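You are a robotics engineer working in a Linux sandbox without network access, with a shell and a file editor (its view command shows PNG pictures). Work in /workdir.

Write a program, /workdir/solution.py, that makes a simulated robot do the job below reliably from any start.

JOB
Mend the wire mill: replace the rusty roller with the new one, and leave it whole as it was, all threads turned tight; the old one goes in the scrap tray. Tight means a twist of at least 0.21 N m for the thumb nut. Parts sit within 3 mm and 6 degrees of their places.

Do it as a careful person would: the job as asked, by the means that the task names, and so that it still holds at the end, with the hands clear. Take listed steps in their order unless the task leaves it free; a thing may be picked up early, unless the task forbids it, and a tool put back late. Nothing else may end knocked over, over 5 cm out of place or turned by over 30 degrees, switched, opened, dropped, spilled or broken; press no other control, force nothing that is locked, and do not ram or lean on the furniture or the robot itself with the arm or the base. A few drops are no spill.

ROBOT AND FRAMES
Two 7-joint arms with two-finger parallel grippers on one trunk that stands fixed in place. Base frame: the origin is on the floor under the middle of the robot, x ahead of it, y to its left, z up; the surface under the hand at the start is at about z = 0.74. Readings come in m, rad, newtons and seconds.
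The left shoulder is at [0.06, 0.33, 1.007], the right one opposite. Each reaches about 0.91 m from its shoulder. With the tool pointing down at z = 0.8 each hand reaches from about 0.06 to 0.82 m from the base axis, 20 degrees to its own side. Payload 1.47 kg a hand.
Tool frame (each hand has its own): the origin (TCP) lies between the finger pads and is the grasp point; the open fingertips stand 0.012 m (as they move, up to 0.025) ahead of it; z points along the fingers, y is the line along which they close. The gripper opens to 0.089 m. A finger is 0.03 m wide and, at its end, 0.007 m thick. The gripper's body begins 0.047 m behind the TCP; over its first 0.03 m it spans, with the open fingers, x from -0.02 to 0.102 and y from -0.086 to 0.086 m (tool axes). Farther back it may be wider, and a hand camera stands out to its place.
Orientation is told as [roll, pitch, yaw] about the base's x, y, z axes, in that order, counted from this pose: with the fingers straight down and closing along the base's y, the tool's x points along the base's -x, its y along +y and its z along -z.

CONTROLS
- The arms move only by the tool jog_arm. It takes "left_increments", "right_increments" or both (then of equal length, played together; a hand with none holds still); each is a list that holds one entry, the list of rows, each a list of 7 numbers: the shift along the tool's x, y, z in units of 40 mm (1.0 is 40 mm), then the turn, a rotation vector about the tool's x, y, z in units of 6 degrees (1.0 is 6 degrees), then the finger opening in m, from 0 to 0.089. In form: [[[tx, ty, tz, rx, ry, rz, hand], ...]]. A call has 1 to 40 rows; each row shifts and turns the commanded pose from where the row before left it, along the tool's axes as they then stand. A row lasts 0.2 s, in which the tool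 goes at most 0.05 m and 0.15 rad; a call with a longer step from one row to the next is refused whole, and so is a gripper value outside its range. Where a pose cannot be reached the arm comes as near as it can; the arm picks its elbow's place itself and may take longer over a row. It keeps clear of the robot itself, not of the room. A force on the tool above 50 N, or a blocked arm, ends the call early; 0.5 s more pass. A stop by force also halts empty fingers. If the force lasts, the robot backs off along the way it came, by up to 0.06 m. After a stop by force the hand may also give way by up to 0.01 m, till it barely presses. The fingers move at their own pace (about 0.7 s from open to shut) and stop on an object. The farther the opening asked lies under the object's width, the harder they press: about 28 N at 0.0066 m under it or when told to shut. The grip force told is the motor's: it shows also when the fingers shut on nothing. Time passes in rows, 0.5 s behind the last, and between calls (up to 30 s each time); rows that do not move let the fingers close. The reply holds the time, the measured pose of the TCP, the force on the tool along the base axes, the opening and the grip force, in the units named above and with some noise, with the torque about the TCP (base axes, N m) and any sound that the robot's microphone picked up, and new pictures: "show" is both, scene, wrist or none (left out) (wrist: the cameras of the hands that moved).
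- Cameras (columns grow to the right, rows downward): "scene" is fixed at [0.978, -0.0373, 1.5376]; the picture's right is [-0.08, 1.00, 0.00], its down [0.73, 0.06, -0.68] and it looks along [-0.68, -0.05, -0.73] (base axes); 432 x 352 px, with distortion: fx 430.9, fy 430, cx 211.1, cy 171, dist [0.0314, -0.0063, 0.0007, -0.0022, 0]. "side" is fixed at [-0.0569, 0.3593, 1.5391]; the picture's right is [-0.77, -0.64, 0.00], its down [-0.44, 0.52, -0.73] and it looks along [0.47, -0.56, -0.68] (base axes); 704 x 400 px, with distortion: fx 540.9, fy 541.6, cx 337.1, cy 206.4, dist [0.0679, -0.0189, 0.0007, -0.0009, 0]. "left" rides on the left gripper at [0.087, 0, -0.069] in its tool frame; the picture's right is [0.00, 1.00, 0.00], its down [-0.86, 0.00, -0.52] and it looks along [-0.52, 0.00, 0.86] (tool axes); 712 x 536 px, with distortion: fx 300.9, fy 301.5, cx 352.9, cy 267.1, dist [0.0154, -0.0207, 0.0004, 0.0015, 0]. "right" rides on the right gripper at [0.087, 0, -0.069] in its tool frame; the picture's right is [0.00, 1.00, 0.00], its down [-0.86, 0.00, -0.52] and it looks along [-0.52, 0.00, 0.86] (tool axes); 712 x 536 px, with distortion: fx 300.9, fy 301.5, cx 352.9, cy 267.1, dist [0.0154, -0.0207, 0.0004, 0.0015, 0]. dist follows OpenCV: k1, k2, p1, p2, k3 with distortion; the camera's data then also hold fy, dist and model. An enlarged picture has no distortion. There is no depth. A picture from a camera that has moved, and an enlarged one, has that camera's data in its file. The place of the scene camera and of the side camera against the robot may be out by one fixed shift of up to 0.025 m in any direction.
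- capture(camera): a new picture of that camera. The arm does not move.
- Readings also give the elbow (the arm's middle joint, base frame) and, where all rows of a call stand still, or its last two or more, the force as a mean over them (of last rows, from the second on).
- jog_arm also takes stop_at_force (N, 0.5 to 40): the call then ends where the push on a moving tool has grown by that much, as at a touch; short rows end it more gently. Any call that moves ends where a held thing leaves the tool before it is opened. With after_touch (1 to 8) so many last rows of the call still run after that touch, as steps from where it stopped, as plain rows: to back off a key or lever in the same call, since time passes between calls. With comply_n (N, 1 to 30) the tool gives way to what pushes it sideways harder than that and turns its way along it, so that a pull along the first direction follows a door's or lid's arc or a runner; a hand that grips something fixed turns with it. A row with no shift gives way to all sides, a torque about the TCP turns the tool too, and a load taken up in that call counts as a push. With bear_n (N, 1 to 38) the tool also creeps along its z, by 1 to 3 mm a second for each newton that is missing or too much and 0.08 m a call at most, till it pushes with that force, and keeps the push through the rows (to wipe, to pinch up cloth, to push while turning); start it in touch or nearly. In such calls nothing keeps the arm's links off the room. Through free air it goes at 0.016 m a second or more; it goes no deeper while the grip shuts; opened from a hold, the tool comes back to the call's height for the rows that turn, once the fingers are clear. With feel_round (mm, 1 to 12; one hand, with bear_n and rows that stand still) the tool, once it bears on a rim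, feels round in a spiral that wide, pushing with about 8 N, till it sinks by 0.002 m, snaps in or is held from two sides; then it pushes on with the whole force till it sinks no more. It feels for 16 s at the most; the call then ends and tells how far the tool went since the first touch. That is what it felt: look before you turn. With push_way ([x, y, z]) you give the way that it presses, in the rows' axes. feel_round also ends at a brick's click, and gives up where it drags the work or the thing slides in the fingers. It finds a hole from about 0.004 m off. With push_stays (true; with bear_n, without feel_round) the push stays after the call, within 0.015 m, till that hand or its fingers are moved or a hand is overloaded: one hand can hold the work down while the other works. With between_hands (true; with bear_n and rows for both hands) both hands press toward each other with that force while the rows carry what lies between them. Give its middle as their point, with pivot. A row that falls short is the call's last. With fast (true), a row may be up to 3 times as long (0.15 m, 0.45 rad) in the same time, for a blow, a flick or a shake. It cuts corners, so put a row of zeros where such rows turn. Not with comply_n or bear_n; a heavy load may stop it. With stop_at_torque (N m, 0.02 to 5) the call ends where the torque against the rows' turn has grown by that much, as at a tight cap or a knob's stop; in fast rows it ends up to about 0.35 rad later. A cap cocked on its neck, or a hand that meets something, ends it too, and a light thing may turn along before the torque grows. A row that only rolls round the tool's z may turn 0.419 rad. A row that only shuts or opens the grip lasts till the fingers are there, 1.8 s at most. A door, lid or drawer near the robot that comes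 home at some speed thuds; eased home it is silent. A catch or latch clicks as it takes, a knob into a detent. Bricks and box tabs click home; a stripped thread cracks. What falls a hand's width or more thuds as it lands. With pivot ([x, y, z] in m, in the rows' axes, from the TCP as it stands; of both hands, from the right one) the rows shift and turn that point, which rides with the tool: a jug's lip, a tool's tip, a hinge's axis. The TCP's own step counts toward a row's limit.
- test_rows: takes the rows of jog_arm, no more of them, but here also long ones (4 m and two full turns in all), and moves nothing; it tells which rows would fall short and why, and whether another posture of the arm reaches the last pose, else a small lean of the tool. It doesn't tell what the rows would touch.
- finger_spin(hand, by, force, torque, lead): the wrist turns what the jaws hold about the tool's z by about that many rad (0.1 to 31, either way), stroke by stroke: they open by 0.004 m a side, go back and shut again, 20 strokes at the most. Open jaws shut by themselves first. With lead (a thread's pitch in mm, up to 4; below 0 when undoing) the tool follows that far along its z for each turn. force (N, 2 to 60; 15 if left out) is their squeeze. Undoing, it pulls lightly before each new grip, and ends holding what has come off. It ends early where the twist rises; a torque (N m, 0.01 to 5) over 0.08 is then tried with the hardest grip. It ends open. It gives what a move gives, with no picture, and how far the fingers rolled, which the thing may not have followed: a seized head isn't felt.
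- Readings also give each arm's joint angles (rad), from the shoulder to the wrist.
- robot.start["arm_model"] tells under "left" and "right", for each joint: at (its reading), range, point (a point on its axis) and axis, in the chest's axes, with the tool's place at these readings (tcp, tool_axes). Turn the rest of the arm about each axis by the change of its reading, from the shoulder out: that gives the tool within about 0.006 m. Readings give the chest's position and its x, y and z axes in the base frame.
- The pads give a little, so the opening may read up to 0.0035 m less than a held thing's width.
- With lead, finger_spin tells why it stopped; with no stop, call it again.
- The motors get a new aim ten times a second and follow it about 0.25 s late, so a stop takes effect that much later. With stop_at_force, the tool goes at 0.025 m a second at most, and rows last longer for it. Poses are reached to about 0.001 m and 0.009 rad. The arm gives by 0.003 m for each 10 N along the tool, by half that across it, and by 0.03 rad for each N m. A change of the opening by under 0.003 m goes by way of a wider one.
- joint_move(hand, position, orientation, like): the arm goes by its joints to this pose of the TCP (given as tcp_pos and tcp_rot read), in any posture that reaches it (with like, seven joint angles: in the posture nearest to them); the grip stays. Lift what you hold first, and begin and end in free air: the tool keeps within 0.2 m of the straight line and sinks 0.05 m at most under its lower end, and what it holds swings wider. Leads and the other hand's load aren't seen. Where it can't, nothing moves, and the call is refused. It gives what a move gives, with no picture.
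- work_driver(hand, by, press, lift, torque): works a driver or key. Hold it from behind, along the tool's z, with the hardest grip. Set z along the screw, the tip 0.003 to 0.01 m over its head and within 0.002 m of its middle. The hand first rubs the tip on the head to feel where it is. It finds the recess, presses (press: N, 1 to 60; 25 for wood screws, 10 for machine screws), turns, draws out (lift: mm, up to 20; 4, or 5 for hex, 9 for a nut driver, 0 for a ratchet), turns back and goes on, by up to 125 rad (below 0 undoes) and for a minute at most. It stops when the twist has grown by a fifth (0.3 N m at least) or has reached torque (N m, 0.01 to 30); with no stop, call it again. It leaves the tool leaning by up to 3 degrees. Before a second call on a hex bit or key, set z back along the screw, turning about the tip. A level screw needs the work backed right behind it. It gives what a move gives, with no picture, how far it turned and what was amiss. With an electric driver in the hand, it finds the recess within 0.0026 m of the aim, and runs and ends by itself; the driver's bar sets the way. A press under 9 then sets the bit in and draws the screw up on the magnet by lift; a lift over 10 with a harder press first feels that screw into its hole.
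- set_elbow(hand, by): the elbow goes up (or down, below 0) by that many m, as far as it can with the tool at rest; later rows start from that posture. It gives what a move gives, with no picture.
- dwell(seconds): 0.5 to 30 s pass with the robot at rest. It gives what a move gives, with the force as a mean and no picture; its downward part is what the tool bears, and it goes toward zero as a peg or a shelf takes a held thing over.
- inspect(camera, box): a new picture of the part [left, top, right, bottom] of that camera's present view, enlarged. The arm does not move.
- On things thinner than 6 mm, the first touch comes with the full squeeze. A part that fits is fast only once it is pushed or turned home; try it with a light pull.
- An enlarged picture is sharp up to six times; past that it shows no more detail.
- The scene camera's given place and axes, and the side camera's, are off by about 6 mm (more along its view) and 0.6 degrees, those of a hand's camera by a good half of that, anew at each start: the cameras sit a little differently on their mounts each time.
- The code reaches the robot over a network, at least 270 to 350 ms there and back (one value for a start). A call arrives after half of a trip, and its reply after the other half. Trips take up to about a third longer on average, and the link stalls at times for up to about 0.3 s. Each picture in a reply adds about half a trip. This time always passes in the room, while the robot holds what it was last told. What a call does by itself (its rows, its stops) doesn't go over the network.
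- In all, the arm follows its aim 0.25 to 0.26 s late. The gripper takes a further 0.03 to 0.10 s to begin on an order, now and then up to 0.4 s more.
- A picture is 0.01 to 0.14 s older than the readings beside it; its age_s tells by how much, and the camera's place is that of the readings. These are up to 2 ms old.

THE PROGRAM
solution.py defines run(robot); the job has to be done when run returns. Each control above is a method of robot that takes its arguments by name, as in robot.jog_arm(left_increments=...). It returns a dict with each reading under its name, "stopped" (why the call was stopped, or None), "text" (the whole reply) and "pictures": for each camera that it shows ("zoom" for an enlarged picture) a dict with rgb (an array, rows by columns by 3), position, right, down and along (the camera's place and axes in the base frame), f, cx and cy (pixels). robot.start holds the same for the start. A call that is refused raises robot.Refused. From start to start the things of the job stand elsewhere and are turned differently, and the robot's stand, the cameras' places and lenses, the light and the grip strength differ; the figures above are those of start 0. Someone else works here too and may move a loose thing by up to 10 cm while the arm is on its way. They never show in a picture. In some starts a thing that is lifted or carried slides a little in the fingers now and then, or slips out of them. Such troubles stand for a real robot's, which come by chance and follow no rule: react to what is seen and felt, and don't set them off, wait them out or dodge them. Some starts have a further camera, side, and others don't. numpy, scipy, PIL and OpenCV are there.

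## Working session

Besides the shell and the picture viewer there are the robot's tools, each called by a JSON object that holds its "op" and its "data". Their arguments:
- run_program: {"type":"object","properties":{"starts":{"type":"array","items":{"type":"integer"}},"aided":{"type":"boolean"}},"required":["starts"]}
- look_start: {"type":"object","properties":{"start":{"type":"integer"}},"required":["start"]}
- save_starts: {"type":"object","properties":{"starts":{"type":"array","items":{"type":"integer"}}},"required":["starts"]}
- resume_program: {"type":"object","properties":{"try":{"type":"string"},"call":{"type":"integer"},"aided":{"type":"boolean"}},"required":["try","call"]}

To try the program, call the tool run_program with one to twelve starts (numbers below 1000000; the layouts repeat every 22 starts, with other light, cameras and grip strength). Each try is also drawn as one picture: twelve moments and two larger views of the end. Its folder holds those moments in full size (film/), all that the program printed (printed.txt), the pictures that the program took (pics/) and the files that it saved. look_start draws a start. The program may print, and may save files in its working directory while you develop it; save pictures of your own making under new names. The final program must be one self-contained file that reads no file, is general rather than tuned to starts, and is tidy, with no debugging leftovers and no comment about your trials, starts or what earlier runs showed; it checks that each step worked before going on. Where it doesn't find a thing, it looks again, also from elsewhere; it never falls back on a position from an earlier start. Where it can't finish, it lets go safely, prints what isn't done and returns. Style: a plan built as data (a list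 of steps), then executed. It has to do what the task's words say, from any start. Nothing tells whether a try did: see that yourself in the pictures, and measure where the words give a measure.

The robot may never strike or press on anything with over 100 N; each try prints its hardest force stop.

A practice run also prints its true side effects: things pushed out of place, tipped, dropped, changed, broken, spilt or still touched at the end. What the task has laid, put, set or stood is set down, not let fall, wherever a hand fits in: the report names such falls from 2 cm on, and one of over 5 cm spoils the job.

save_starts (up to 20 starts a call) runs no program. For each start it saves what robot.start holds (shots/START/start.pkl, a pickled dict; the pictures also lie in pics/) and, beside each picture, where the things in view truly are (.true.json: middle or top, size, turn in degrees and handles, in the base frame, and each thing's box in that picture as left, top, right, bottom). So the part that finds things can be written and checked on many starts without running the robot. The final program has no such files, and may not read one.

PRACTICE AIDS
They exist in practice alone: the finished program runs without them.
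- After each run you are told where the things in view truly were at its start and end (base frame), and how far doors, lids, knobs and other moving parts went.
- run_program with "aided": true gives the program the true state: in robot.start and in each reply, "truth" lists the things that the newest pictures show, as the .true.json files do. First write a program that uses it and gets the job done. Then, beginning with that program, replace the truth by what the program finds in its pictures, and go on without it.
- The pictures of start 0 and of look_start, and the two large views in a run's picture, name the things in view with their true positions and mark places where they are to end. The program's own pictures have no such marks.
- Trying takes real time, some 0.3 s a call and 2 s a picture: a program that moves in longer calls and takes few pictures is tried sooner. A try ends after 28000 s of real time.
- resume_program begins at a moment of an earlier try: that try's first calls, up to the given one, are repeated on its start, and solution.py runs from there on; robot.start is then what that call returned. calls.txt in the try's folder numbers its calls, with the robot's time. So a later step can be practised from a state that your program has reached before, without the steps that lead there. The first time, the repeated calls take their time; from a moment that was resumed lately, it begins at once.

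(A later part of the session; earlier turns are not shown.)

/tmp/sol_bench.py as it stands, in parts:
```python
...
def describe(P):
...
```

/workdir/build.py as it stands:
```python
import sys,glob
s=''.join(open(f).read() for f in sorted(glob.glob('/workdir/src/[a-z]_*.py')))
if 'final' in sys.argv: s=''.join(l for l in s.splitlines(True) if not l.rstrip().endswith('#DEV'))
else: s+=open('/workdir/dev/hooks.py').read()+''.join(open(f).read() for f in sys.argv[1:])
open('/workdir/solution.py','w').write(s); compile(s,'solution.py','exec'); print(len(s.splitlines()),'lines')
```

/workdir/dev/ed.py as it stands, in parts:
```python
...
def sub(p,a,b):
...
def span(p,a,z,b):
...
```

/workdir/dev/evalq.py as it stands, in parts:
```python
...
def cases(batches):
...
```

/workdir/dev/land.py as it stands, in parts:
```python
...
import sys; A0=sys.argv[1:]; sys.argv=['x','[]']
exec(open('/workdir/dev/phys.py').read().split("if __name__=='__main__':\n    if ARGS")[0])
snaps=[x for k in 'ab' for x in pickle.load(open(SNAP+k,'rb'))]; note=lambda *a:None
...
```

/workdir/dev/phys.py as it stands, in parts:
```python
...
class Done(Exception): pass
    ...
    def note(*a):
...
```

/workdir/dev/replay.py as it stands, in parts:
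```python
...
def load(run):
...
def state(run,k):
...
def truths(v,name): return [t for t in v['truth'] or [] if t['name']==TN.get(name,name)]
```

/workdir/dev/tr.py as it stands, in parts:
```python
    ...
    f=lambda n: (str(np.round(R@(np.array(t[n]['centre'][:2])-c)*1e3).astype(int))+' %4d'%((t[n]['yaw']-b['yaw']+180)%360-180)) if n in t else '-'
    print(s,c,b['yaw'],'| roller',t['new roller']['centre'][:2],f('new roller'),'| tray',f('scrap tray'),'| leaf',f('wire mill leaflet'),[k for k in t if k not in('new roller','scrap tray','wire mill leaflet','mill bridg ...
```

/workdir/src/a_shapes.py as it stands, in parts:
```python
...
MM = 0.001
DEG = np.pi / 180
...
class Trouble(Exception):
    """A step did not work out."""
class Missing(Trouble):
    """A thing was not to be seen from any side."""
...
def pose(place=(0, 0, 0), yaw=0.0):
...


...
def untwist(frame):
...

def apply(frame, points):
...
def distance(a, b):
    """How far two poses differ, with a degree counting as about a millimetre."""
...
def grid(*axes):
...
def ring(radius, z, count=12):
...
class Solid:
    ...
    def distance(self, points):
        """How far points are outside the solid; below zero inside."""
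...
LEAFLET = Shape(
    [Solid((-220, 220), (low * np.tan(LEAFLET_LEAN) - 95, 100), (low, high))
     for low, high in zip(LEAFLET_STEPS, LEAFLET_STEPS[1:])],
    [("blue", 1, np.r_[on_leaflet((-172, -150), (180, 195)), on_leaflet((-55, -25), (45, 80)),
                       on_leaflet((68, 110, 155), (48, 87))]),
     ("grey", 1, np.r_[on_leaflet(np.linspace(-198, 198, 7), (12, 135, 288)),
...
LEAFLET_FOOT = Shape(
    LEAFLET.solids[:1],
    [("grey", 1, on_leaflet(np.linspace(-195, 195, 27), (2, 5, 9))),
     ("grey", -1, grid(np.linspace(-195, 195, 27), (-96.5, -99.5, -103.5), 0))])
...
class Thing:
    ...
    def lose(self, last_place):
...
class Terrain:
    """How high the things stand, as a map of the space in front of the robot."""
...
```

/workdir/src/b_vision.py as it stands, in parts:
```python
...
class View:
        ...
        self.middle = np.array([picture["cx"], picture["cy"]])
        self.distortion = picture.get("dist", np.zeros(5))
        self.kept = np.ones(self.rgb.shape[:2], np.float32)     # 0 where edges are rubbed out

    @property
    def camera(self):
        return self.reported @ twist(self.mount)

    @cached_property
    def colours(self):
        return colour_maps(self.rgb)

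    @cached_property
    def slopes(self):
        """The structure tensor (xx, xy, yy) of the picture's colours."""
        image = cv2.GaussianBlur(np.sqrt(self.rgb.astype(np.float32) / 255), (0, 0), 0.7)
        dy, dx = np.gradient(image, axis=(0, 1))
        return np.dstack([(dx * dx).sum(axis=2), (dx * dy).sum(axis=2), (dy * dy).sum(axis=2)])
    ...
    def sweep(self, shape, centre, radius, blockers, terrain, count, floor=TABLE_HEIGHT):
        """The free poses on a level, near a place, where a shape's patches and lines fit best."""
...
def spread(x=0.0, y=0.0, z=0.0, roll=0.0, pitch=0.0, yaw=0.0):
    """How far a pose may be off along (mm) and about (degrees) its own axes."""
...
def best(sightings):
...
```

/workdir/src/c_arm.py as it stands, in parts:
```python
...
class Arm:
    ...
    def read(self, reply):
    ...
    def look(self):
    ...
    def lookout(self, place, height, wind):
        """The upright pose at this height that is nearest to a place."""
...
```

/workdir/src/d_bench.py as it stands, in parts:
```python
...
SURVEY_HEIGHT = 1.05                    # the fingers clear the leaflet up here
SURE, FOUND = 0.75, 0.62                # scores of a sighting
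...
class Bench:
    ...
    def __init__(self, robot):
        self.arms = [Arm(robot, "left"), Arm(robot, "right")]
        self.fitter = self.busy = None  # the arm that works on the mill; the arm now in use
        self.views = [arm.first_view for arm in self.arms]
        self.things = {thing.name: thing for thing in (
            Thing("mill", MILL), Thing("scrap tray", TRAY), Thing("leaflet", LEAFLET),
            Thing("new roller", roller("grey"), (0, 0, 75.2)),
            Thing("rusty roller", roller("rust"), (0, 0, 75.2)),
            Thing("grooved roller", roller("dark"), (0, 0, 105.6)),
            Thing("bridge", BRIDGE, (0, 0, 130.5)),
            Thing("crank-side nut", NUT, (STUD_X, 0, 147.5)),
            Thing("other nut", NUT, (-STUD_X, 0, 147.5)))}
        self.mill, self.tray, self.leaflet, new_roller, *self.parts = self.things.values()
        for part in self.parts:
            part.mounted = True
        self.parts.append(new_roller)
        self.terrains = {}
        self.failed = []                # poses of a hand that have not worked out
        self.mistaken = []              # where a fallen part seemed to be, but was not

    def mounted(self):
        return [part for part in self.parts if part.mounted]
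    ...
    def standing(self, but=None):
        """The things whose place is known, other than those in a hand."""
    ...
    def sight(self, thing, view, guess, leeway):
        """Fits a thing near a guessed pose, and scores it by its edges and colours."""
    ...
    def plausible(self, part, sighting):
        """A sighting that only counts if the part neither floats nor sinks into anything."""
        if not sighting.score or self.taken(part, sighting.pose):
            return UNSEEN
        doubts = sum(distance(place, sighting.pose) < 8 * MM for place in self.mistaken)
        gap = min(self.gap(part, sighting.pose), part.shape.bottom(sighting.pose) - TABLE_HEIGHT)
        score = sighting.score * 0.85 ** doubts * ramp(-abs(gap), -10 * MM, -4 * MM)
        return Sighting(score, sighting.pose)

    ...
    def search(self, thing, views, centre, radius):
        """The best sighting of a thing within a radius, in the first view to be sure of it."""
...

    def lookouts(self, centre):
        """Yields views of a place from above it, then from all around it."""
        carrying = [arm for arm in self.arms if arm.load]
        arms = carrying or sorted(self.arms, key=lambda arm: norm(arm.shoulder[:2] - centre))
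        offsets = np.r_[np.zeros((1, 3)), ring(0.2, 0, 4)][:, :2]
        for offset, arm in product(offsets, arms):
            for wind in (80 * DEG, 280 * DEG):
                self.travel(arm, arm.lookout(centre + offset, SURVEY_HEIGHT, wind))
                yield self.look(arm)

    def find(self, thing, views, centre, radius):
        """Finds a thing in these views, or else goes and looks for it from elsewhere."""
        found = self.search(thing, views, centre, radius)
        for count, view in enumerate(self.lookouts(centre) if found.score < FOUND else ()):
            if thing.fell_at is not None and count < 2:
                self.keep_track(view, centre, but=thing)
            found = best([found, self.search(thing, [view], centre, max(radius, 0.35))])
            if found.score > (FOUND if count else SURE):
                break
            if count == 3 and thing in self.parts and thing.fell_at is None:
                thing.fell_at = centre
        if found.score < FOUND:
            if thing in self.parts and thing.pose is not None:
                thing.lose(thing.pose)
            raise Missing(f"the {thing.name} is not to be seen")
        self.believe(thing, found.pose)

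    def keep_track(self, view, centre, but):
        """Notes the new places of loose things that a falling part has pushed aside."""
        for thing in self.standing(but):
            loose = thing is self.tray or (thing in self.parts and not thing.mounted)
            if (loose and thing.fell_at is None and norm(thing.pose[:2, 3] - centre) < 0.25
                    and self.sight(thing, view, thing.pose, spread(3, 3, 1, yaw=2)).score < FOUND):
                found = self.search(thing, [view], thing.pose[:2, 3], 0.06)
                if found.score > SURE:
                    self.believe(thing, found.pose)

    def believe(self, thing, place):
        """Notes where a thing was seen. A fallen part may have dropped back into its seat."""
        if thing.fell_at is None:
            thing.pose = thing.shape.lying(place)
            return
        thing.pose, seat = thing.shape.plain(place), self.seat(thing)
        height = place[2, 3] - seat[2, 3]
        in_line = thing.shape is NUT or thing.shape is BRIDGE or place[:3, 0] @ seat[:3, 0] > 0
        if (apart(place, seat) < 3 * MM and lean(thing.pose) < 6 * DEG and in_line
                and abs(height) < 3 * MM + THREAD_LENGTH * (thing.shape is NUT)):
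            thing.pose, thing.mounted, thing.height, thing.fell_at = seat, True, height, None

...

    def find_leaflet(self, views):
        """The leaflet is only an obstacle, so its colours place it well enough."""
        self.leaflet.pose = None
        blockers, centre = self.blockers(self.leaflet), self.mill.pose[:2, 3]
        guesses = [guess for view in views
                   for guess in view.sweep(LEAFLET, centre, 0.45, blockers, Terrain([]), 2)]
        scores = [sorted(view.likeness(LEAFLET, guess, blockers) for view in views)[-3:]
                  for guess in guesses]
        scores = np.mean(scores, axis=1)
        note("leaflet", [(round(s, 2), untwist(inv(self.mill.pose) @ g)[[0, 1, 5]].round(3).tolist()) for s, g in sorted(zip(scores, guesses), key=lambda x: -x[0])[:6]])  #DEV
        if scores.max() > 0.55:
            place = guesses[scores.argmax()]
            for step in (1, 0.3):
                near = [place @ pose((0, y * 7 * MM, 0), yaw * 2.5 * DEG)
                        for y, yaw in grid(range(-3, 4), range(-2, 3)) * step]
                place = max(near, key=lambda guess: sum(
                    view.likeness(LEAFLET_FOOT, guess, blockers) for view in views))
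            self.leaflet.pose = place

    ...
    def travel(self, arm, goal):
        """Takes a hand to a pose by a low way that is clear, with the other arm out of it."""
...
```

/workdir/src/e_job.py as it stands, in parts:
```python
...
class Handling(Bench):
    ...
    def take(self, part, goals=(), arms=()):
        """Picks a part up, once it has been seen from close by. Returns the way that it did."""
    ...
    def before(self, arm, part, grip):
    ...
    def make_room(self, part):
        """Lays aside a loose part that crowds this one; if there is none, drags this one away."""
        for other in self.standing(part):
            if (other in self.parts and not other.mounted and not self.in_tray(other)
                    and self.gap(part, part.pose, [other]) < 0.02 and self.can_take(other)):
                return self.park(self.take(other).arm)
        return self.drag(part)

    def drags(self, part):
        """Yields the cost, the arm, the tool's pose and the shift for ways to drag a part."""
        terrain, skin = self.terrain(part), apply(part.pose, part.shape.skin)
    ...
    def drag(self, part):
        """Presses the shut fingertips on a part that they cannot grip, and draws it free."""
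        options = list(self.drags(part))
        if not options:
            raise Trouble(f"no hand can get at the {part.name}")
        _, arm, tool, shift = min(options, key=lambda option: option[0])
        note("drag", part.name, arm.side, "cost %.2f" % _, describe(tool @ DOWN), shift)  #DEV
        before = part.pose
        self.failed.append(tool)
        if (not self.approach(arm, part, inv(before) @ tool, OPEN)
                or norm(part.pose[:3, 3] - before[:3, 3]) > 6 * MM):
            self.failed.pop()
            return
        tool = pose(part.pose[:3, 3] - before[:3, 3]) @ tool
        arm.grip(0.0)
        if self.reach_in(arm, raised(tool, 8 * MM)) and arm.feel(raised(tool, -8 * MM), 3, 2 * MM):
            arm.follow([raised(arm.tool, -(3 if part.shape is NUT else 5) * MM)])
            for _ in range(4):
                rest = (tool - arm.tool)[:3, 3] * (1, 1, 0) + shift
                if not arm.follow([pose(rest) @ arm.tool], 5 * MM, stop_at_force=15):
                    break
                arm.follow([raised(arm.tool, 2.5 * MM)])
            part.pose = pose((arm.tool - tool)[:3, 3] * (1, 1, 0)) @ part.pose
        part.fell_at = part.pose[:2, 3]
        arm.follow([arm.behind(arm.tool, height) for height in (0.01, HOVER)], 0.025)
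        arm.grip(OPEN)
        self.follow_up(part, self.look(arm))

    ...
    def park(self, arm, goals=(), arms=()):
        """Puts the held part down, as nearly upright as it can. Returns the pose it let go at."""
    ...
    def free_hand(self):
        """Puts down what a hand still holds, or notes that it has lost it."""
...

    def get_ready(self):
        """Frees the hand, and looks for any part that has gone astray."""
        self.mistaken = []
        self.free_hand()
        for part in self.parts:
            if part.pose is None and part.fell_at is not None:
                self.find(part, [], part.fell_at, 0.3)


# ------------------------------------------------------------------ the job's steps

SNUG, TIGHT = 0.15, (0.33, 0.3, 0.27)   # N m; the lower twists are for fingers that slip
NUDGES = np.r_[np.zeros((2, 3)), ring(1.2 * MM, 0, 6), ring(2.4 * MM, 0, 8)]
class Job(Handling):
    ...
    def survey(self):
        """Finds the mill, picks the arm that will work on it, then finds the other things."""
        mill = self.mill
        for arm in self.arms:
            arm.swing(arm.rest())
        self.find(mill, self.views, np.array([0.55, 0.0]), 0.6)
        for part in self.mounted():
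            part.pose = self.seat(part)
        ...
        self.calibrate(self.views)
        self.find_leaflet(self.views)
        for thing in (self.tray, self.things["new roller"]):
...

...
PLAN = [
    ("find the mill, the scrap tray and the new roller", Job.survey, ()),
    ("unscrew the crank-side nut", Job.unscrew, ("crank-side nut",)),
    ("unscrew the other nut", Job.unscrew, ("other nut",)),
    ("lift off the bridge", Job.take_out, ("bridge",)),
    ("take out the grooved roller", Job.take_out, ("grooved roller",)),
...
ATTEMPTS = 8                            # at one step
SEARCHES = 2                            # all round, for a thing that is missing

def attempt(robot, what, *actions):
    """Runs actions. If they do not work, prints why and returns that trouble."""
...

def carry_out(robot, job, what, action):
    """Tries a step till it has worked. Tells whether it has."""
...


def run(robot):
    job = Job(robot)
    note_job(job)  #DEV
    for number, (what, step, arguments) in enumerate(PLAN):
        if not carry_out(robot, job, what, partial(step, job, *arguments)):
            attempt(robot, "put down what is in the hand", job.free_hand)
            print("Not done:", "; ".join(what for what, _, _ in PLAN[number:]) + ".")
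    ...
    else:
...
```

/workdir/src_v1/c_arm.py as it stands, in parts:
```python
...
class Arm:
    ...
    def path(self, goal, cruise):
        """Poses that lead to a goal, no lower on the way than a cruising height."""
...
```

```bash
cd /workdir && sed -n '/def finish/,$p' dev/phys.py; cat dev/show.py dev/full.py; cat dev/evalq.py dev/eq.sh
```

```text
    def finish():
        if part.mounted: return
        if 'rusty' in part.name: return job.scrap(part.name)
        if snap['step']<6 and job.gap(part,part.pose)<.015: job.take_out(part.name)
        if part.shape is NUT:
            arm=job.fetch_for_seat(part); job.travel(arm,job.over_stud(part,1,.028)); job.line_up(arm,np.zeros(3))
        else: job.put_in(part.name)
    why=[]; res='FAIL'
    if F.landed[2,3]<.7: res='floor'
    elif F.w[F.hand]>.024: res='held'
    else:
      for _ in range(ATTEMPTS):
        try: job.get_ready(); finish(); res='ok'; break
        except Trouble as e: why.append(str(e).replace(part.name,'#')); note('TROUBLE',e)
        except Capped: res='CAP'; break
        except Exception: res='CRASH'; traceback.print_exc(); break
    print(i,res,'L%d s%d'%(snap['n'],snap['step']),part.name[:7],where,'t %.0f parks %d drags %d hard %.0f cpu %.0f'%(F.t,log.count('spot'),log.count('drag'),F.hard,time.process_time()-t0),*dict.fromkeys(why),flush=True)
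if __name__=='__main__':
    if ARGS[0]=='collect': collect()
    else:
        snaps=[x for k in 'ab' for x in pickle.load(open(SNAP+k,'rb'))]; snaps=[x for x in snaps if not PLACE or (PLACE[0] in x['held'][0] and x['step']>5 and (x['T'][2,3]>.85))]; Bench.sight=p_sight; Bench.polish=p_polish; Bench.search=p_search; note_view=lambda *a:None
        for i in eval(ARGS[0]): test(i,snaps,len(ARGS)>1)
"""show.py run:view:name ... : crops round the true place, plain and with the best fit from the true pose"""
exec(open('/workdir/dev/cases.py').read())
ims=[]
for a in sys.argv[1:]:
    run,k,name=a.split(':'); job,view,v=state(run,int(k)); name=[n for n in job.things if n.startswith(name)][0]; part=job.things[name]
    ts=truths(v,name); ref=part.pose[:2,3] if part.pose is not None else part.fell_at; ref=np.array(eval(os.environ.get('AT','ref'))); t=min(ts,key=lambda t:norm(np.array(t['centre'][:2])-ref)); part.mounted=False
    un=job.unexplained(part,view); P=true_poses(t,part.shape); P=sorted(P,key=lambda T:abs(part.shape.bottom(T)-.74))[:4] if t['centre'][2]<.762 else P
    f=best([job.sight(part,un,T,spread(3,3,2,6,3,3)) for T in P]); e,_=un.fit(part.shape.solids,f.pose,spread(.5,.5,.5,1,1,1),job.blockers(part))
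    print(a,t['centre'],t['yaw'],t['tilt'],'score %.2f edges %.2f colours %.2f'%(f.score,e,un.likeness(part.shape,f.pose,job.blockers(part))),describe(f.pose))
    c=view.project(np.array([t['centre']]),[])[0][0]; r=int(min(.085*300/norm(view.camera[:3,3]-t['centre']),170)); sc=190/r
    for im in (draw(view,[],sc),draw(view,[(part.shape.solids,f.pose,job.blockers(part))],sc)): ims.append(cv2.getRectSubPix(im,(380,380),tuple(map(float,(c+.5)*sc))))
tile(ims,4,'/workdir/v/a.png')
"""full.py run:view:name ... : whole pictures with the true place ringed"""
exec(open('/workdir/dev/cases.py').read()); ims=[]
for a in sys.argv[1:]:
    run,k,name=a.split(':'); job,view,v=state(run,int(k)); name=[n for n in job.things if n.startswith(name)][0]
    im=np.ascontiguousarray(view.rgb[...,::-1])
    for t in truths(v,name):
        c,sh=view.project(np.array([t['centre']]),job.blockers(job.things[name])); cv2.circle(im,tuple(map(int,c[0])),26,(0,255,0) if sh[0] else (0,0,255),1)
    cv2.putText(im,a,(5,15),0,.5,(0,255,255),1); ims.append(im)
tile(ims,3 if len(ims)>4 else 2,'/workdir/v/a.png')
"""evalq.py BATCHES HALF [only]: every saved view of a fallen part, handled as the program would"""
exec(open('/workdir/dev/cases.py').read())
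def cases(batches):
    for b in batches:
      for run in sorted((os.path.basename(p) for p in glob.glob(f'/workdir/runs/{b}_*')),key=lambda s:int(s.split('start')[1])):
        count={}
        for k,v in enumerate(load(run)):
            for name,(P,m,f) in v['things'].items():
                if f is None or m or v['load'] or name in('scrap tray',): continue
                ts=truths(v,name)
                if 'nut' in name:
                    O=v['things']['other nut' if name!='other nut' else 'crank-side nut'][0]
                    if O is None: continue
                    ts=[t for t in ts if norm(np.array(t['centre'])-O[:3,3])>.012]
                if len(ts)!=1 or ts[0]['centre'][2]<.7: continue
                t=ts[0]; key=(name,tuple(np.round(np.array(t['centre'])/.004)),P is None); count[key]=count.get(key,0)+1
                if count[key]<=(2 if P is None else 3): yield run,k,name,t
def judge(f,part,t):
    if f.pose is None or f.score<FOUND: return 'miss','%.2f'%f.score
    mid=(part.shape.skin.max(0)+part.shape.skin.min(0))/2; e=norm(apply(f.pose,mid)-t['centre'])*1e3; l=lean(f.pose)/DEG; tl=t['tilt']
    if 'roller' in part.name: l,tl=min(l,180-l),min(tl,180-tl)
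    dy=0 if part.shape is NUT else abs(wrap((heading(f.pose)-t['yaw']*DEG)*part.shape.order))/part.shape.order/DEG
    return 'FALSE' if e>15 else 'WRONG' if e>7 or abs(l-tl)>20 or dy>8 else 'ok','%.2f e%.0f l%.0f/%.0f dy%.0f'%(f.score,e,l,tl,dy)
if __name__=='__main__':
  for i,(run,k,name,t) in enumerate(cases(sys.argv[1].split(','))):
    if (i not in eval(sys.argv[3])) if len(sys.argv)>3 and sys.argv[3] else (i%2!=int(sys.argv[2])): continue
    job,view,v=state(run,k); part=job.things[name]; t0=time.process_time(); QUIET[0]=None if len(sys.argv)>4 else True
    px,shown=view.project(np.array([t['centre']])+grid((-.01,.01),(-.01,.01),.01),job.blockers(part)); far=norm(view.camera[:3,3]-t['centre'])
    if shown.mean()<.5 or far>.55: continue
    if part.pose is None: how='far '; f=job.search(part,[view],part.fell_at,.35)
    else:
        how='near'; f=job.polish(part,job.unexplained(part,view),part.pose)
        if f.score<FOUND: how='redo'; f=job.search(part,[view],part.pose[:2,3],.14)
    print(i,*judge(f,part,t),how,'%s:%d:%s'%(run,k,name[:5]),'z%.0f d%.2f cpu %.1f'%(t['centre'][2]*1e3-740,far,time.process_time()-t0),flush=True)
#!/bin/bash
export OMP_NUM_THREADS=1; cd /workdir
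python3 dev/evalq.py $1 0 > /tmp/qa.log 2>&1 & python3 dev/evalq.py $1 1 > /tmp/qb.log 2>&1; wait
sort -n /tmp/qa.log /tmp/qb.log > /tmp/q.log; awk '{print $2}' /tmp/q.log | sort | uniq -c | tr '\n' ' '; awk '{s+=$NF} END {print "cpu",s}' /tmp/q.log; grep -v " ok " /tmp/q.log
```

```bash
cd /workdir && export OMP_NUM_THREADS=1 && python3 dev/full.py 027_start46:15:groov 027_start46:16:groov 027_start49:32:crank 027_start49:35:crank 027_start38:40:crank 027_start38:41:crank
```

```text
(no output)
```

View /workdir/v/a.png

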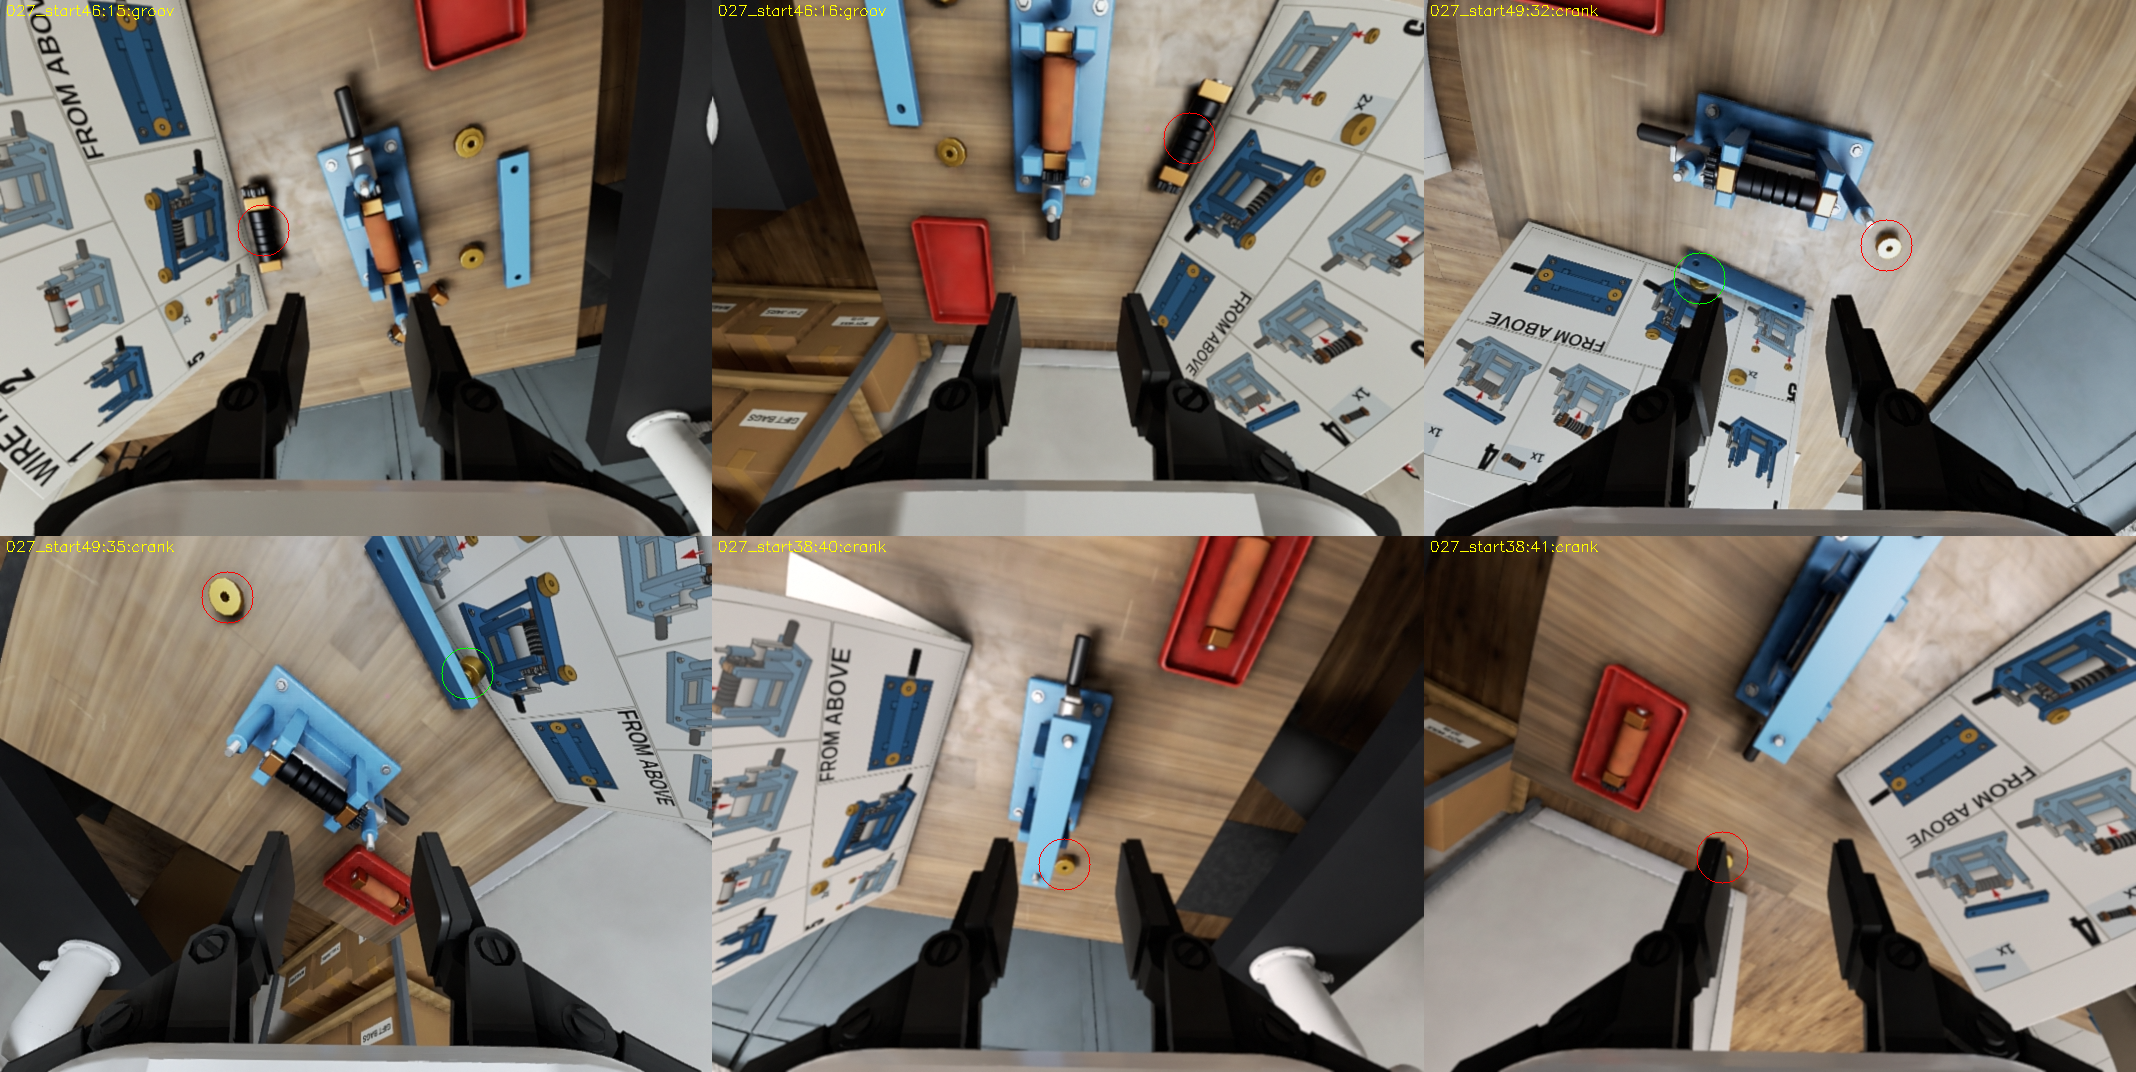

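```bash
cd /workdir && cp -r src src_v4 && cat > /tmp/e1.py <<'EOF'
exec(open('/workdir/dev/ed.py').read())
sub(D,'''        self.mistaken = []              # where a fallen part seemed to be, but was not
''','''        self.mistaken = []              # where a fallen part seemed to be, but was not
        self.rounds = 0                 # of looking from all around; each takes other lookouts
''')
sub(D,'''        doubts = sum(distance(place, sighting.pose) < 8 * MM for place in self.mistaken)
''','''        doubts = sum(norm(place - sighting.pose[:3, 3]) < 10 * MM for place in self.mistaken)
''')
span(D,'    def lookouts(self, centre):','    def believe(self',
'''    def lookouts(self, centre):
        """Yields views of a place from above it, then from all around it."""
        carrying = [arm for arm in self.arms if arm.load]
        arms = carrying or sorted(self.arms, key=lambda arm: norm(arm.shoulder[:2] - centre))
        around = apply(pose(yaw=self.rounds), ring(0.2, 0, 4))[:, :2]
        self.rounds += 1
        for arm, offset, wind in product(arms, [0, *around], (80 * DEG, 280 * DEG)):
            self.travel(arm, arm.lookout(centre + offset, SURVEY_HEIGHT, wind))
            yield self.look(arm)

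    def find(self, thing, views, centre, radius):
        """Finds a thing in these views, or else goes and looks for it from elsewhere.

        The more views it takes, the less sure a sighting need be.
        """
        found = self.search(thing, views, centre, radius)
        for count, view in enumerate(self.lookouts(centre) if found.score < FOUND else ()):
            if thing.fell_at is not None and count < 2:
                self.keep_track(view, centre, but=thing)
            found = best([found, self.search(thing, [view], centre, max(radius, 0.35))])
            if found.score > np.interp(count, (0, 13), (SURE, FOUND)):
                break
            if count == 3 and thing in self.parts and thing.fell_at is None:
                thing.fell_at = centre
        if found.score < FOUND:
            if thing in self.parts:
                thing.lose(centre)
            raise Missing(f"the {thing.name} is not to be seen")
        self.believe(thing, found.pose)

    def keep_track(self, view, centre, but):
        """Notes the new places of loose things that a falling part has pushed aside."""
        if self.leaflet.pose is not None:
            self.find_leaflet([view], self.leaflet.pose[:2, 3], 0.12)
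        for thing in self.standing(but):
            loose = thing is self.tray or (thing in self.parts and not thing.mounted)
            if (loose and thing.fell_at is None and norm(thing.pose[:2, 3] - centre) < 0.25
                    and self.sight(thing, view, thing.pose, spread(3, 3, 1, yaw=2)).score < FOUND):
                found = self.search(thing, [view], thing.pose[:2, 3], 0.06)
                if found.score > SURE:
                    self.believe(thing, found.pose)

''')
EOF
cat dev/ed.py; python3 /tmp/e1.py; grep -n "lose(\|mistaken" src/*.py; sed -n 1,30p dev/cases.py
```

```text
A,B,C,D,J=['/workdir/src/'+n+'.py' for n in ('a_shapes','b_vision','c_arm','d_bench','e_job')]
def sub(p,a,b):
    s=open(p).read(); assert s.count(a)==1,(p,a,s.count(a)); open(p,'w').write(s.replace(a,b))
def span(p,a,z,b):
    s=open(p).read(); assert s.count(a)==1,(p,a,s.count(a)); i=s.index(a); j=s.index(z,i); open(p,'w').write(s[:i]+b+s[j:])
src/a_shapes.py:439:    def lose(self, last_place):
src/d_bench.py:31:        self.mistaken = []              # where a fallen part seemed to be, but was not
src/d_bench.py:106:        doubts = sum(norm(place - sighting.pose[:3, 3]) < 10 * MM for place in self.mistaken)
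src/d_bench.py:235:                thing.lose(centre)
src/d_bench.py:270:                self.mistaken.append(before)
src/e_job.py:160:            doubts = len(self.mistaken)
src/e_job.py:162:            if len(self.mistaken) == doubts:
src/e_job.py:414:            part.lose(seat)
src/e_job.py:427:                part.lose(place)
src/e_job.py:433:        self.mistaken = []
src/e_job.py:517:            part.lose(part.pose)
src/e_job.py:605:            nut.lose(nut.pose)
"""the fallen parts of the saved runs, with every view that shows them before they were touched"""
exec(open('/workdir/dev/drops.py').read().split("if __name__")[0])
def true_poses(t,shape):
    """the poses that agree with a truth record (its tilt has no direction)"""
    out=[]
    for az in ([0] if t['tilt'] in (0,) else range(0,360,15) if t['tilt']!=180 else [0]):
        Rm=Rotation.from_rotvec(np.array([np.cos(az*DEG),np.sin(az*DEG),0])*t['tilt']*DEG).as_matrix(); T=np.eye(4); T[:3,:3]=Rm
        T=pose(yaw=t['yaw']*DEG-np.arctan2(T[1,0],T[0,0]))@T; T[:3,3]=t['centre']
        mid=(shape.skin.max(0)+shape.skin.min(0))/2; out.append(T@pose(-mid))
    return out
def all_cases(batches):
    out=[]
    for b in batches:
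      for run in sorted((os.path.basename(p) for p in glob.glob(f'/workdir/runs/{b}_*')),key=lambda s:int(s.split('start')[1])):
        L,V,E=episodes(run)
        for name,i,k in E:
            if k is None: continue
            j,t=landed(V,k,name)
            if not t: continue
            ks=[]
            for q in range(k,len(V)):
                if V[q]['load'] or V[q]['things'][name][2] is None or any(norm(np.array(u['centre'])-t['centre'])>.004 for u in truths(V[q],name) if TN.get(name)!='thumb nut') or len(ks)>=6: break
                ks.append(q)
            out.append((run,name,t,ks))
    return out
```

```bash
cd /workdir && cat > /tmp/e2.py <<'EOF'
exec(open('/workdir/dev/ed.py').read())
sub(D,'''            if thing in self.parts:
                thing.lose(centre)
''','''            self.mistaken = []
            if thing in self.parts:
                thing.pose = None
''')
sub(D,'''    def keep_track(self, view, centre, but):''','''    def doubt(self, thing):
        """Notes that a thing may not be where it seemed to be, and looks for it afresh."""
        self.mistaken.append(thing.pose[:3, 3])
        self.find(thing, [], thing.pose[:2, 3] if thing.fell_at is None else thing.fell_at, 0.14)

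    def keep_track(self, view, centre, but):''')
sub(D,'''                self.mistaken.append(before)
                self.find(thing, [], before[:2, 3], 0.14)
''','''                self.doubt(thing)
''')
span(D,'    def find_leaflet(self, views):','    @cached_property\n    def roughness',
'''    def find_leaflet(self, views, centre, radius):
        """The leaflet is only an obstacle, so its colours place it well enough."""
        known, blockers = self.leaflet.pose, self.blockers(self.leaflet)

        def likeness(shape, guess):
            return np.mean(sorted(view.likeness(shape, guess, blockers) for view in views)[-3:])

        guesses = [guess for view in views
                   for guess in view.sweep(LEAFLET, centre, radius, blockers, Terrain([]), 2)]
        place = max(guesses, key=partial(likeness, LEAFLET))
        if likeness(LEAFLET, place) < 0.55:
            return
        for step in (1, 0.3):
            near = [place @ pose((0, y * 7 * MM, 0), yaw * 2.5 * DEG)
                    for y, yaw in grid(range(-3, 4), range(-2, 3)) * step]
            place = max(near, key=lambda guess: sum(
                view.likeness(LEAFLET_FOOT, guess, blockers) for view in views))
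        note("leaflet", *["%.2f %.2f %s" % (likeness(LEAFLET, p), likeness(LEAFLET_FOOT, p), describe(p)) for p in (known, place) if p is not None])  #DEV
        if known is None or likeness(LEAFLET_FOOT, place) > likeness(LEAFLET_FOOT, known) + 0.3:
            self.leaflet.pose = place

''')
sub(J,'self.find_leaflet(self.views)','self.find_leaflet(self.views, centre, 0.45)')
sub(J,'''                return self.park(self.take(other).arm)
        return self.drag(part)
''','''                return self.park(self.take(other).arm)
        if part.mounted:
            raise Trouble(f"the way to the {part.name} is blocked")
        return self.drag(part)
''')
sub(J,'''        if not options:
            raise Trouble(f"no hand can get at the {part.name}")
''','''        if not options:
            self.doubt(part)
            raise Trouble(f"no hand could get at the {part.name}")
''')
span(J,'    def get_ready(self):','\n\n# ------------------------------------------------------------------ the job',
'''    def get_ready(self, *names):
        """Frees the hand, and looks for those of these parts that have gone astray."""
        self.free_hand()
        for part in map(self.things.get, names):
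            if part.pose is None:
                self.find(part, [], part.fell_at, 0.3)
''')
span(J,'def carry_out(robot','def run(robot)','''def carry_out(robot, job, what, step, names):
    """Tries a step till it has worked. Tells whether it has."""
    job.failed, job.mistaken, searches = [], [], 0
    for _ in range(ATTEMPTS):
        trouble = attempt(robot, what, partial(job.get_ready, *names), partial(step, job, *names))
        searches += isinstance(trouble, Missing)
        if trouble is None or searches == SEARCHES:
            break
    return trouble is None


''')
sub(J,'''    for number, (what, step, arguments) in enumerate(PLAN):
        if not carry_out(robot, job, what, partial(step, job, *arguments)):
''','''    for number, entry in enumerate(PLAN):
        if not carry_out(robot, job, *entry):
''')
sub(J,'SEARCHES = 2  ','SEARCHES = 3  ')
sub('/workdir/dev/phys.py','job.get_ready();','job.get_ready(part.name);')
EOF
python3 /tmp/e2.py && python3 build.py && cat > dev/leaf.py <<'EOF'
"""leaf.py BATCHES HALF: the leaflet's update on the first lookouts after each fall"""
exec(open('/workdir/dev/cases.py').read())
n=0
for b in sys.argv[1].split(','):
  for run in sorted(os.path.basename(p) for p in glob.glob(f'/workdir/runs/{b}_*')):
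    c=0
    for k,v in enumerate(load(run)):
        lost=[n_ for n_,(P,m,f) in v['things'].items() if P is None and f is not None]
        c=c+1 if lost and abs(v['tool'][2,3]-1.05)<.01 else 0
        ts=truths(v,'wire mill leaflet')
        if not 0<c<=2 or not ts or v['things']['leaflet'][0] is None: continue
        n+=1
        if n%2!=int(sys.argv[2]): continue
        job,view,v=state(run,k); K=job.leaflet.pose; msg=[]; note=lambda *a:msg.extend(a[1:]); t0=time.process_time()
        job.find_leaflet([view],K[:2,3],.12); N=job.leaflet.pose; t=ts[0]; T=pose((*t['centre'][:2],.74),t['yaw']*DEG)
        e=lambda P:'(%3.0f %3.0f %3.0f)'%(*(untwist(inv(T)@P)[[0,1,5]]/[MM,MM,DEG]),)
        print(run[1:].replace('start',''),k,e(K),e(N) if N is not K else '-',*[m[:9] for m in msg],'%.1f'%(time.process_time()-t0),sep='|',flush=True)
EOF
export OMP_NUM_THREADS=1; (python3 dev/leaf.py 024,026,027 0 > /tmp/la.log 2>&1 & python3 dev/leaf.py 024,026,027 1 > /tmp/lb.log 2>&1; wait); sort /tmp/la.log /tmp/lb.log | cut -c1-80 | paste - - | head -80
```

```text
2193 lines
24_22|13|( -4  -1   1)|-|0.65 0.55|0.65 0.55|0.8	24_22|14|( -4  -1   1)|-|0.68 0.51|0.64 0.50|0.7
24_22|28|( -4  -1   1)|-|0.60 0.59|0.21 0.46|1.0	24_23|4|(  0   2  -1)|-|0.55 0.68|0.55 0.68|0.7
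24_23|8|(  0   1  -1)|-|0.62 0.68|0.62 0.68|0.6	24_24|12|( -3   0   1)|-|0.60 0.50|0.72 0.48|0.7
24_24|18|( -3   0   1)|-|0.62 0.55|0.61 0.58|0.8	24_25|14|( -1   0  -1)|-|0.57 0.49|0.73 0.52|0.7
24_26|4|( -4   3  -1)|-|0.55 0.28|0.74 0.35|0.7	24_26|5|( -4   3  -1)|-|0.50 0.21|0.56 0.37|0.7
24_27|6|( -6   3   0)|-|0.79 0.90|0.69 0.94|0.7	24_28|15|( 10  -1  -0)|-|0.33 0.45|0.35 0.52|0.6
24_28|16|( 10  -1  -0)|-|0.5	24_28|6|( 10  -1  -0)|-|0.68 0.51|0.70 0.50|0.7
24_28|8|( 10  -1  -0)|-|0.61 0.20|0.68 0.05|1.0	24_28|9|( 10  -1  -0)|-|0.70 0.65|0.78 0.71|0.7
24_29|18|( -8  -2   0)|-|0.51 0.40|0.45 0.49|0.8	26_30|4|(  5   0   0)|-|0.75 0.59|0.59 0.60|0.9
26_30|6|(  5   0   0)|-|0.67 0.49|0.50 0.52|0.9	26_31|15|(  7   1  -0)|-|0.73 0.39|0.65 0.49|0.8
26_31|16|(  7   1  -0)|-|0.74 0.48|0.55 0.50|0.7	26_31|6|(  7   1  -0)|-|0.43 0.43|0.46 0.50|0.8
26_32|18|( -2  -0  -1)|-|0.60 0.61|0.60 0.61|0.8	26_33|26|( -5   1   1)|-|0.65 0.57|0.61 0.63|0.6
26_34|12|( -6   2  -1)|-|0.67 0.67|0.52 0.84|0.7	26_34|27|( -6   2  -1)|-|0.76 0.47|0.75 0.46|0.8
26_34|28|( -6   2  -1)|-|0.81 0.55|0.67 0.57|0.6	26_35|4|(  4   1  -1)|-|0.64 0.05|0.48 0.14|0.5
26_35|5|(  4   1  -1)|-|0.68 0.06|0.55 0.17|0.7	26_36|6|(  4   0  -1)|-|0.69 0.74|0.68 0.73|0.7
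26_37|15|( -5   1  -1)|-|0.79 0.74|0.73 0.77|0.7	26_37|6|( -5   1  -1)|-|0.77 0.72|0.75 0.74|0.7
26_37|70|( -5   1  -1)|-|0.81 0.80|0.76 0.84|0.7	27_38|40|(  1  -0   0)|-|0.65 0.75|0.74 0.76|0.7
27_38|41|(  1  -0   0)|-|0.60 0.72|0.83 0.76|0.7	27_38|4|(  1  -0   0)|-|0.75 0.81|0.75 0.81|0.7
27_38|5|(  1  -0   0)|-|0.64 0.62|0.65 0.69|0.7	27_39|21|(  3   2   0)|-|0.55 0.40|0.65 0.46|0.7
27_39|4|(  3   2   0)|-|0.60 0.42|0.80 0.54|0.7	27_40|12|(  7   1  -0)|-|0.72 0.43|0.58 0.39|0.7
27_40|13|(  7   1  -0)|-|0.4	27_40|34|(  6  -0  -0)|-|0.72 0.41|0.73 0.44|0.7
27_40|50|(  6  -0  -0)|-|0.79 0.66|0.70 0.61|0.7	27_41|24|(  0  -1   0)|-|0.59 0.69|0.76 0.71|0.7
27_41|25|(  0  -1   0)|-|0.65 0.67|0.67 0.75|0.8	27_42|24|( -5   0  -0)|-|0.4
27_42|33|( -5   0  -0)|-|0.4	27_42|51|( -5   0  -0)|(  2  11  -3)|0.85 0.39|0.80 0.72|0.9
27_42|9|( -5   0  -0)|-|0.83 0.66|0.78 0.77|0.9	27_43|15|( -5  -1   0)|-|0.27 0.56|0.57 0.31|0.7
27_43|62|( -5  -1   0)|-|0.5	27_44|4|( -3   2   2)|-|0.65 0.57|0.76 0.62|0.7
27_44|5|( -4   1   2)|-|0.4	27_44|9|( -4   1   2)|-|0.4
27_45|19|(  1   4  -1)|-|0.71 0.81|0.81 0.86|0.7	27_45|4|(  1   4  -1)|-|0.64 0.59|0.81 0.62|0.7
27_45|51|(  5 -23   3)|( -3   1  -0)|0.16 -0.0|0.69 0.66|0.6	27_46|15|(  0 -67   7)|(  5   0  -0)|-0.05 -0.|0.86 0.73|0.6
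27_46|16|(  0 -67   7)|( -0   1  -0)|-0.03 -0.|0.75 0.76|0.7	27_46|4|( -3   0   0)|-|0.59 0.59|0.72 0.58|0.7
27_47|23|( -2   1   0)|-|0.46 0.47|0.41 0.31|0.6	27_47|24|( -2   1   0)|-|0.82 0.93|0.82 0.93|0.7
27_48|15|( -2   1  -0)|-|0.68 0.76|0.78 0.82|0.6	27_48|16|( -2   1  -0)|-|0.60 0.52|0.83 0.69|0.7
27_48|34|( -2   1  -0)|-|0.56 0.58|0.54 0.63|0.6	27_49|32|( -1  -5   1)|-|0.50 0.28|0.82 0.51|0.6
27_49|54|( -1  -5   1)|-|0.72 0.58|0.62 0.82|0.7	27_49|55|( -1  -5   1)|-|0.91 0.47|0.74 0.75|0.6
```

```bash
cd /workdir && cat > /tmp/e3.py <<'EOF'
exec(open('/workdir/dev/ed.py').read())
sub(D,'''        if known is None or likeness(LEAFLET_FOOT, place) > likeness(LEAFLET_FOOT, known) + 0.3:
''','''        if known is None or sum(likeness(shape, place) - likeness(shape, known)
                                for shape in (LEAFLET, LEAFLET_FOOT)) > 0.6:
''')
EOF
python3 /tmp/e3.py; python3 build.py; for s in 44 45 48; do echo "== $s"; grep "DROPPED\|TROUBLE" runs/027_start$s/log.txt | cut -c1-140; done; grep "truth scrap tray" runs/027_start48/log.txt
```

```text
2194 lines
== 44
 130.4 #49 DROPPED crank-side nut [0.4862, -0.1813, 0.9279]
 134.7 #50 TROUBLE unscrew the crank-side nut the crank-side nut slipped out of the right hand
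 188.4 #71 DROPPED crank-side nut [0.4954, -0.1858, 0.9285]
 192.0 #72 TROUBLE unscrew the crank-side nut the crank-side nut slipped out of the right hand
 325.5 #132 DROPPED bridge [0.4982, -0.3181, 0.8072]
 331.9 #133 TROUBLE lift off the bridge the bridge slipped out of the right hand
 597.1 #268 TROUBLE screw on the crank-side nut the fingers met something on their way to the crank-side nut
== 45
 138.0 #53 DROPPED crank-side nut [0.7501, 0.1483, 0.8662]
 142.4 #54 TROUBLE unscrew the crank-side nut the crank-side nut slipped out of the left hand
 343.4 #152 DROPPED rusty roller [0.4696, 0.1757, 0.8783]
 348.4 #153 TROUBLE lay the rusty roller in the scrap tray the rusty roller slipped out of the left hand
 451.8 #188 TROUBLE put in the new roller the new roller slipped out of the left hand
 685.8 #338 TROUBLE put back the bridge the bridge does not lie well in the hand
 690.0 #339 TROUBLE put back the bridge the left arm fell short of its aim
 858.9 #423 DROPPED crank-side nut [0.6579, 0.1952, 0.8424]
 863.3 #424 TROUBLE screw on the crank-side nut the crank-side nut slipped out of the left hand
== 48
 366.4 #169 DROPPED rusty roller [0.4316, -0.0885, 0.8269]
 371.2 #170 TROUBLE lay the rusty roller in the scrap tray the rusty roller slipped out of the left hand
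 695.8 #291 DROPPED bridge [0.6318, 0.2331, 0.8593]
 699.0 #292 TROUBLE put back the bridge the bridge slipped out of the left hand
 784.1 #330 TROUBLE screw on the crank-side nut the fingers missed the crank-side nut
   0.0 #0       truth scrap tray (0.385, -0.145, 0.752) -90.0 0
 389.5 #176       truth scrap tray (0.34, -0.15, 0.752) -71.0 0
```

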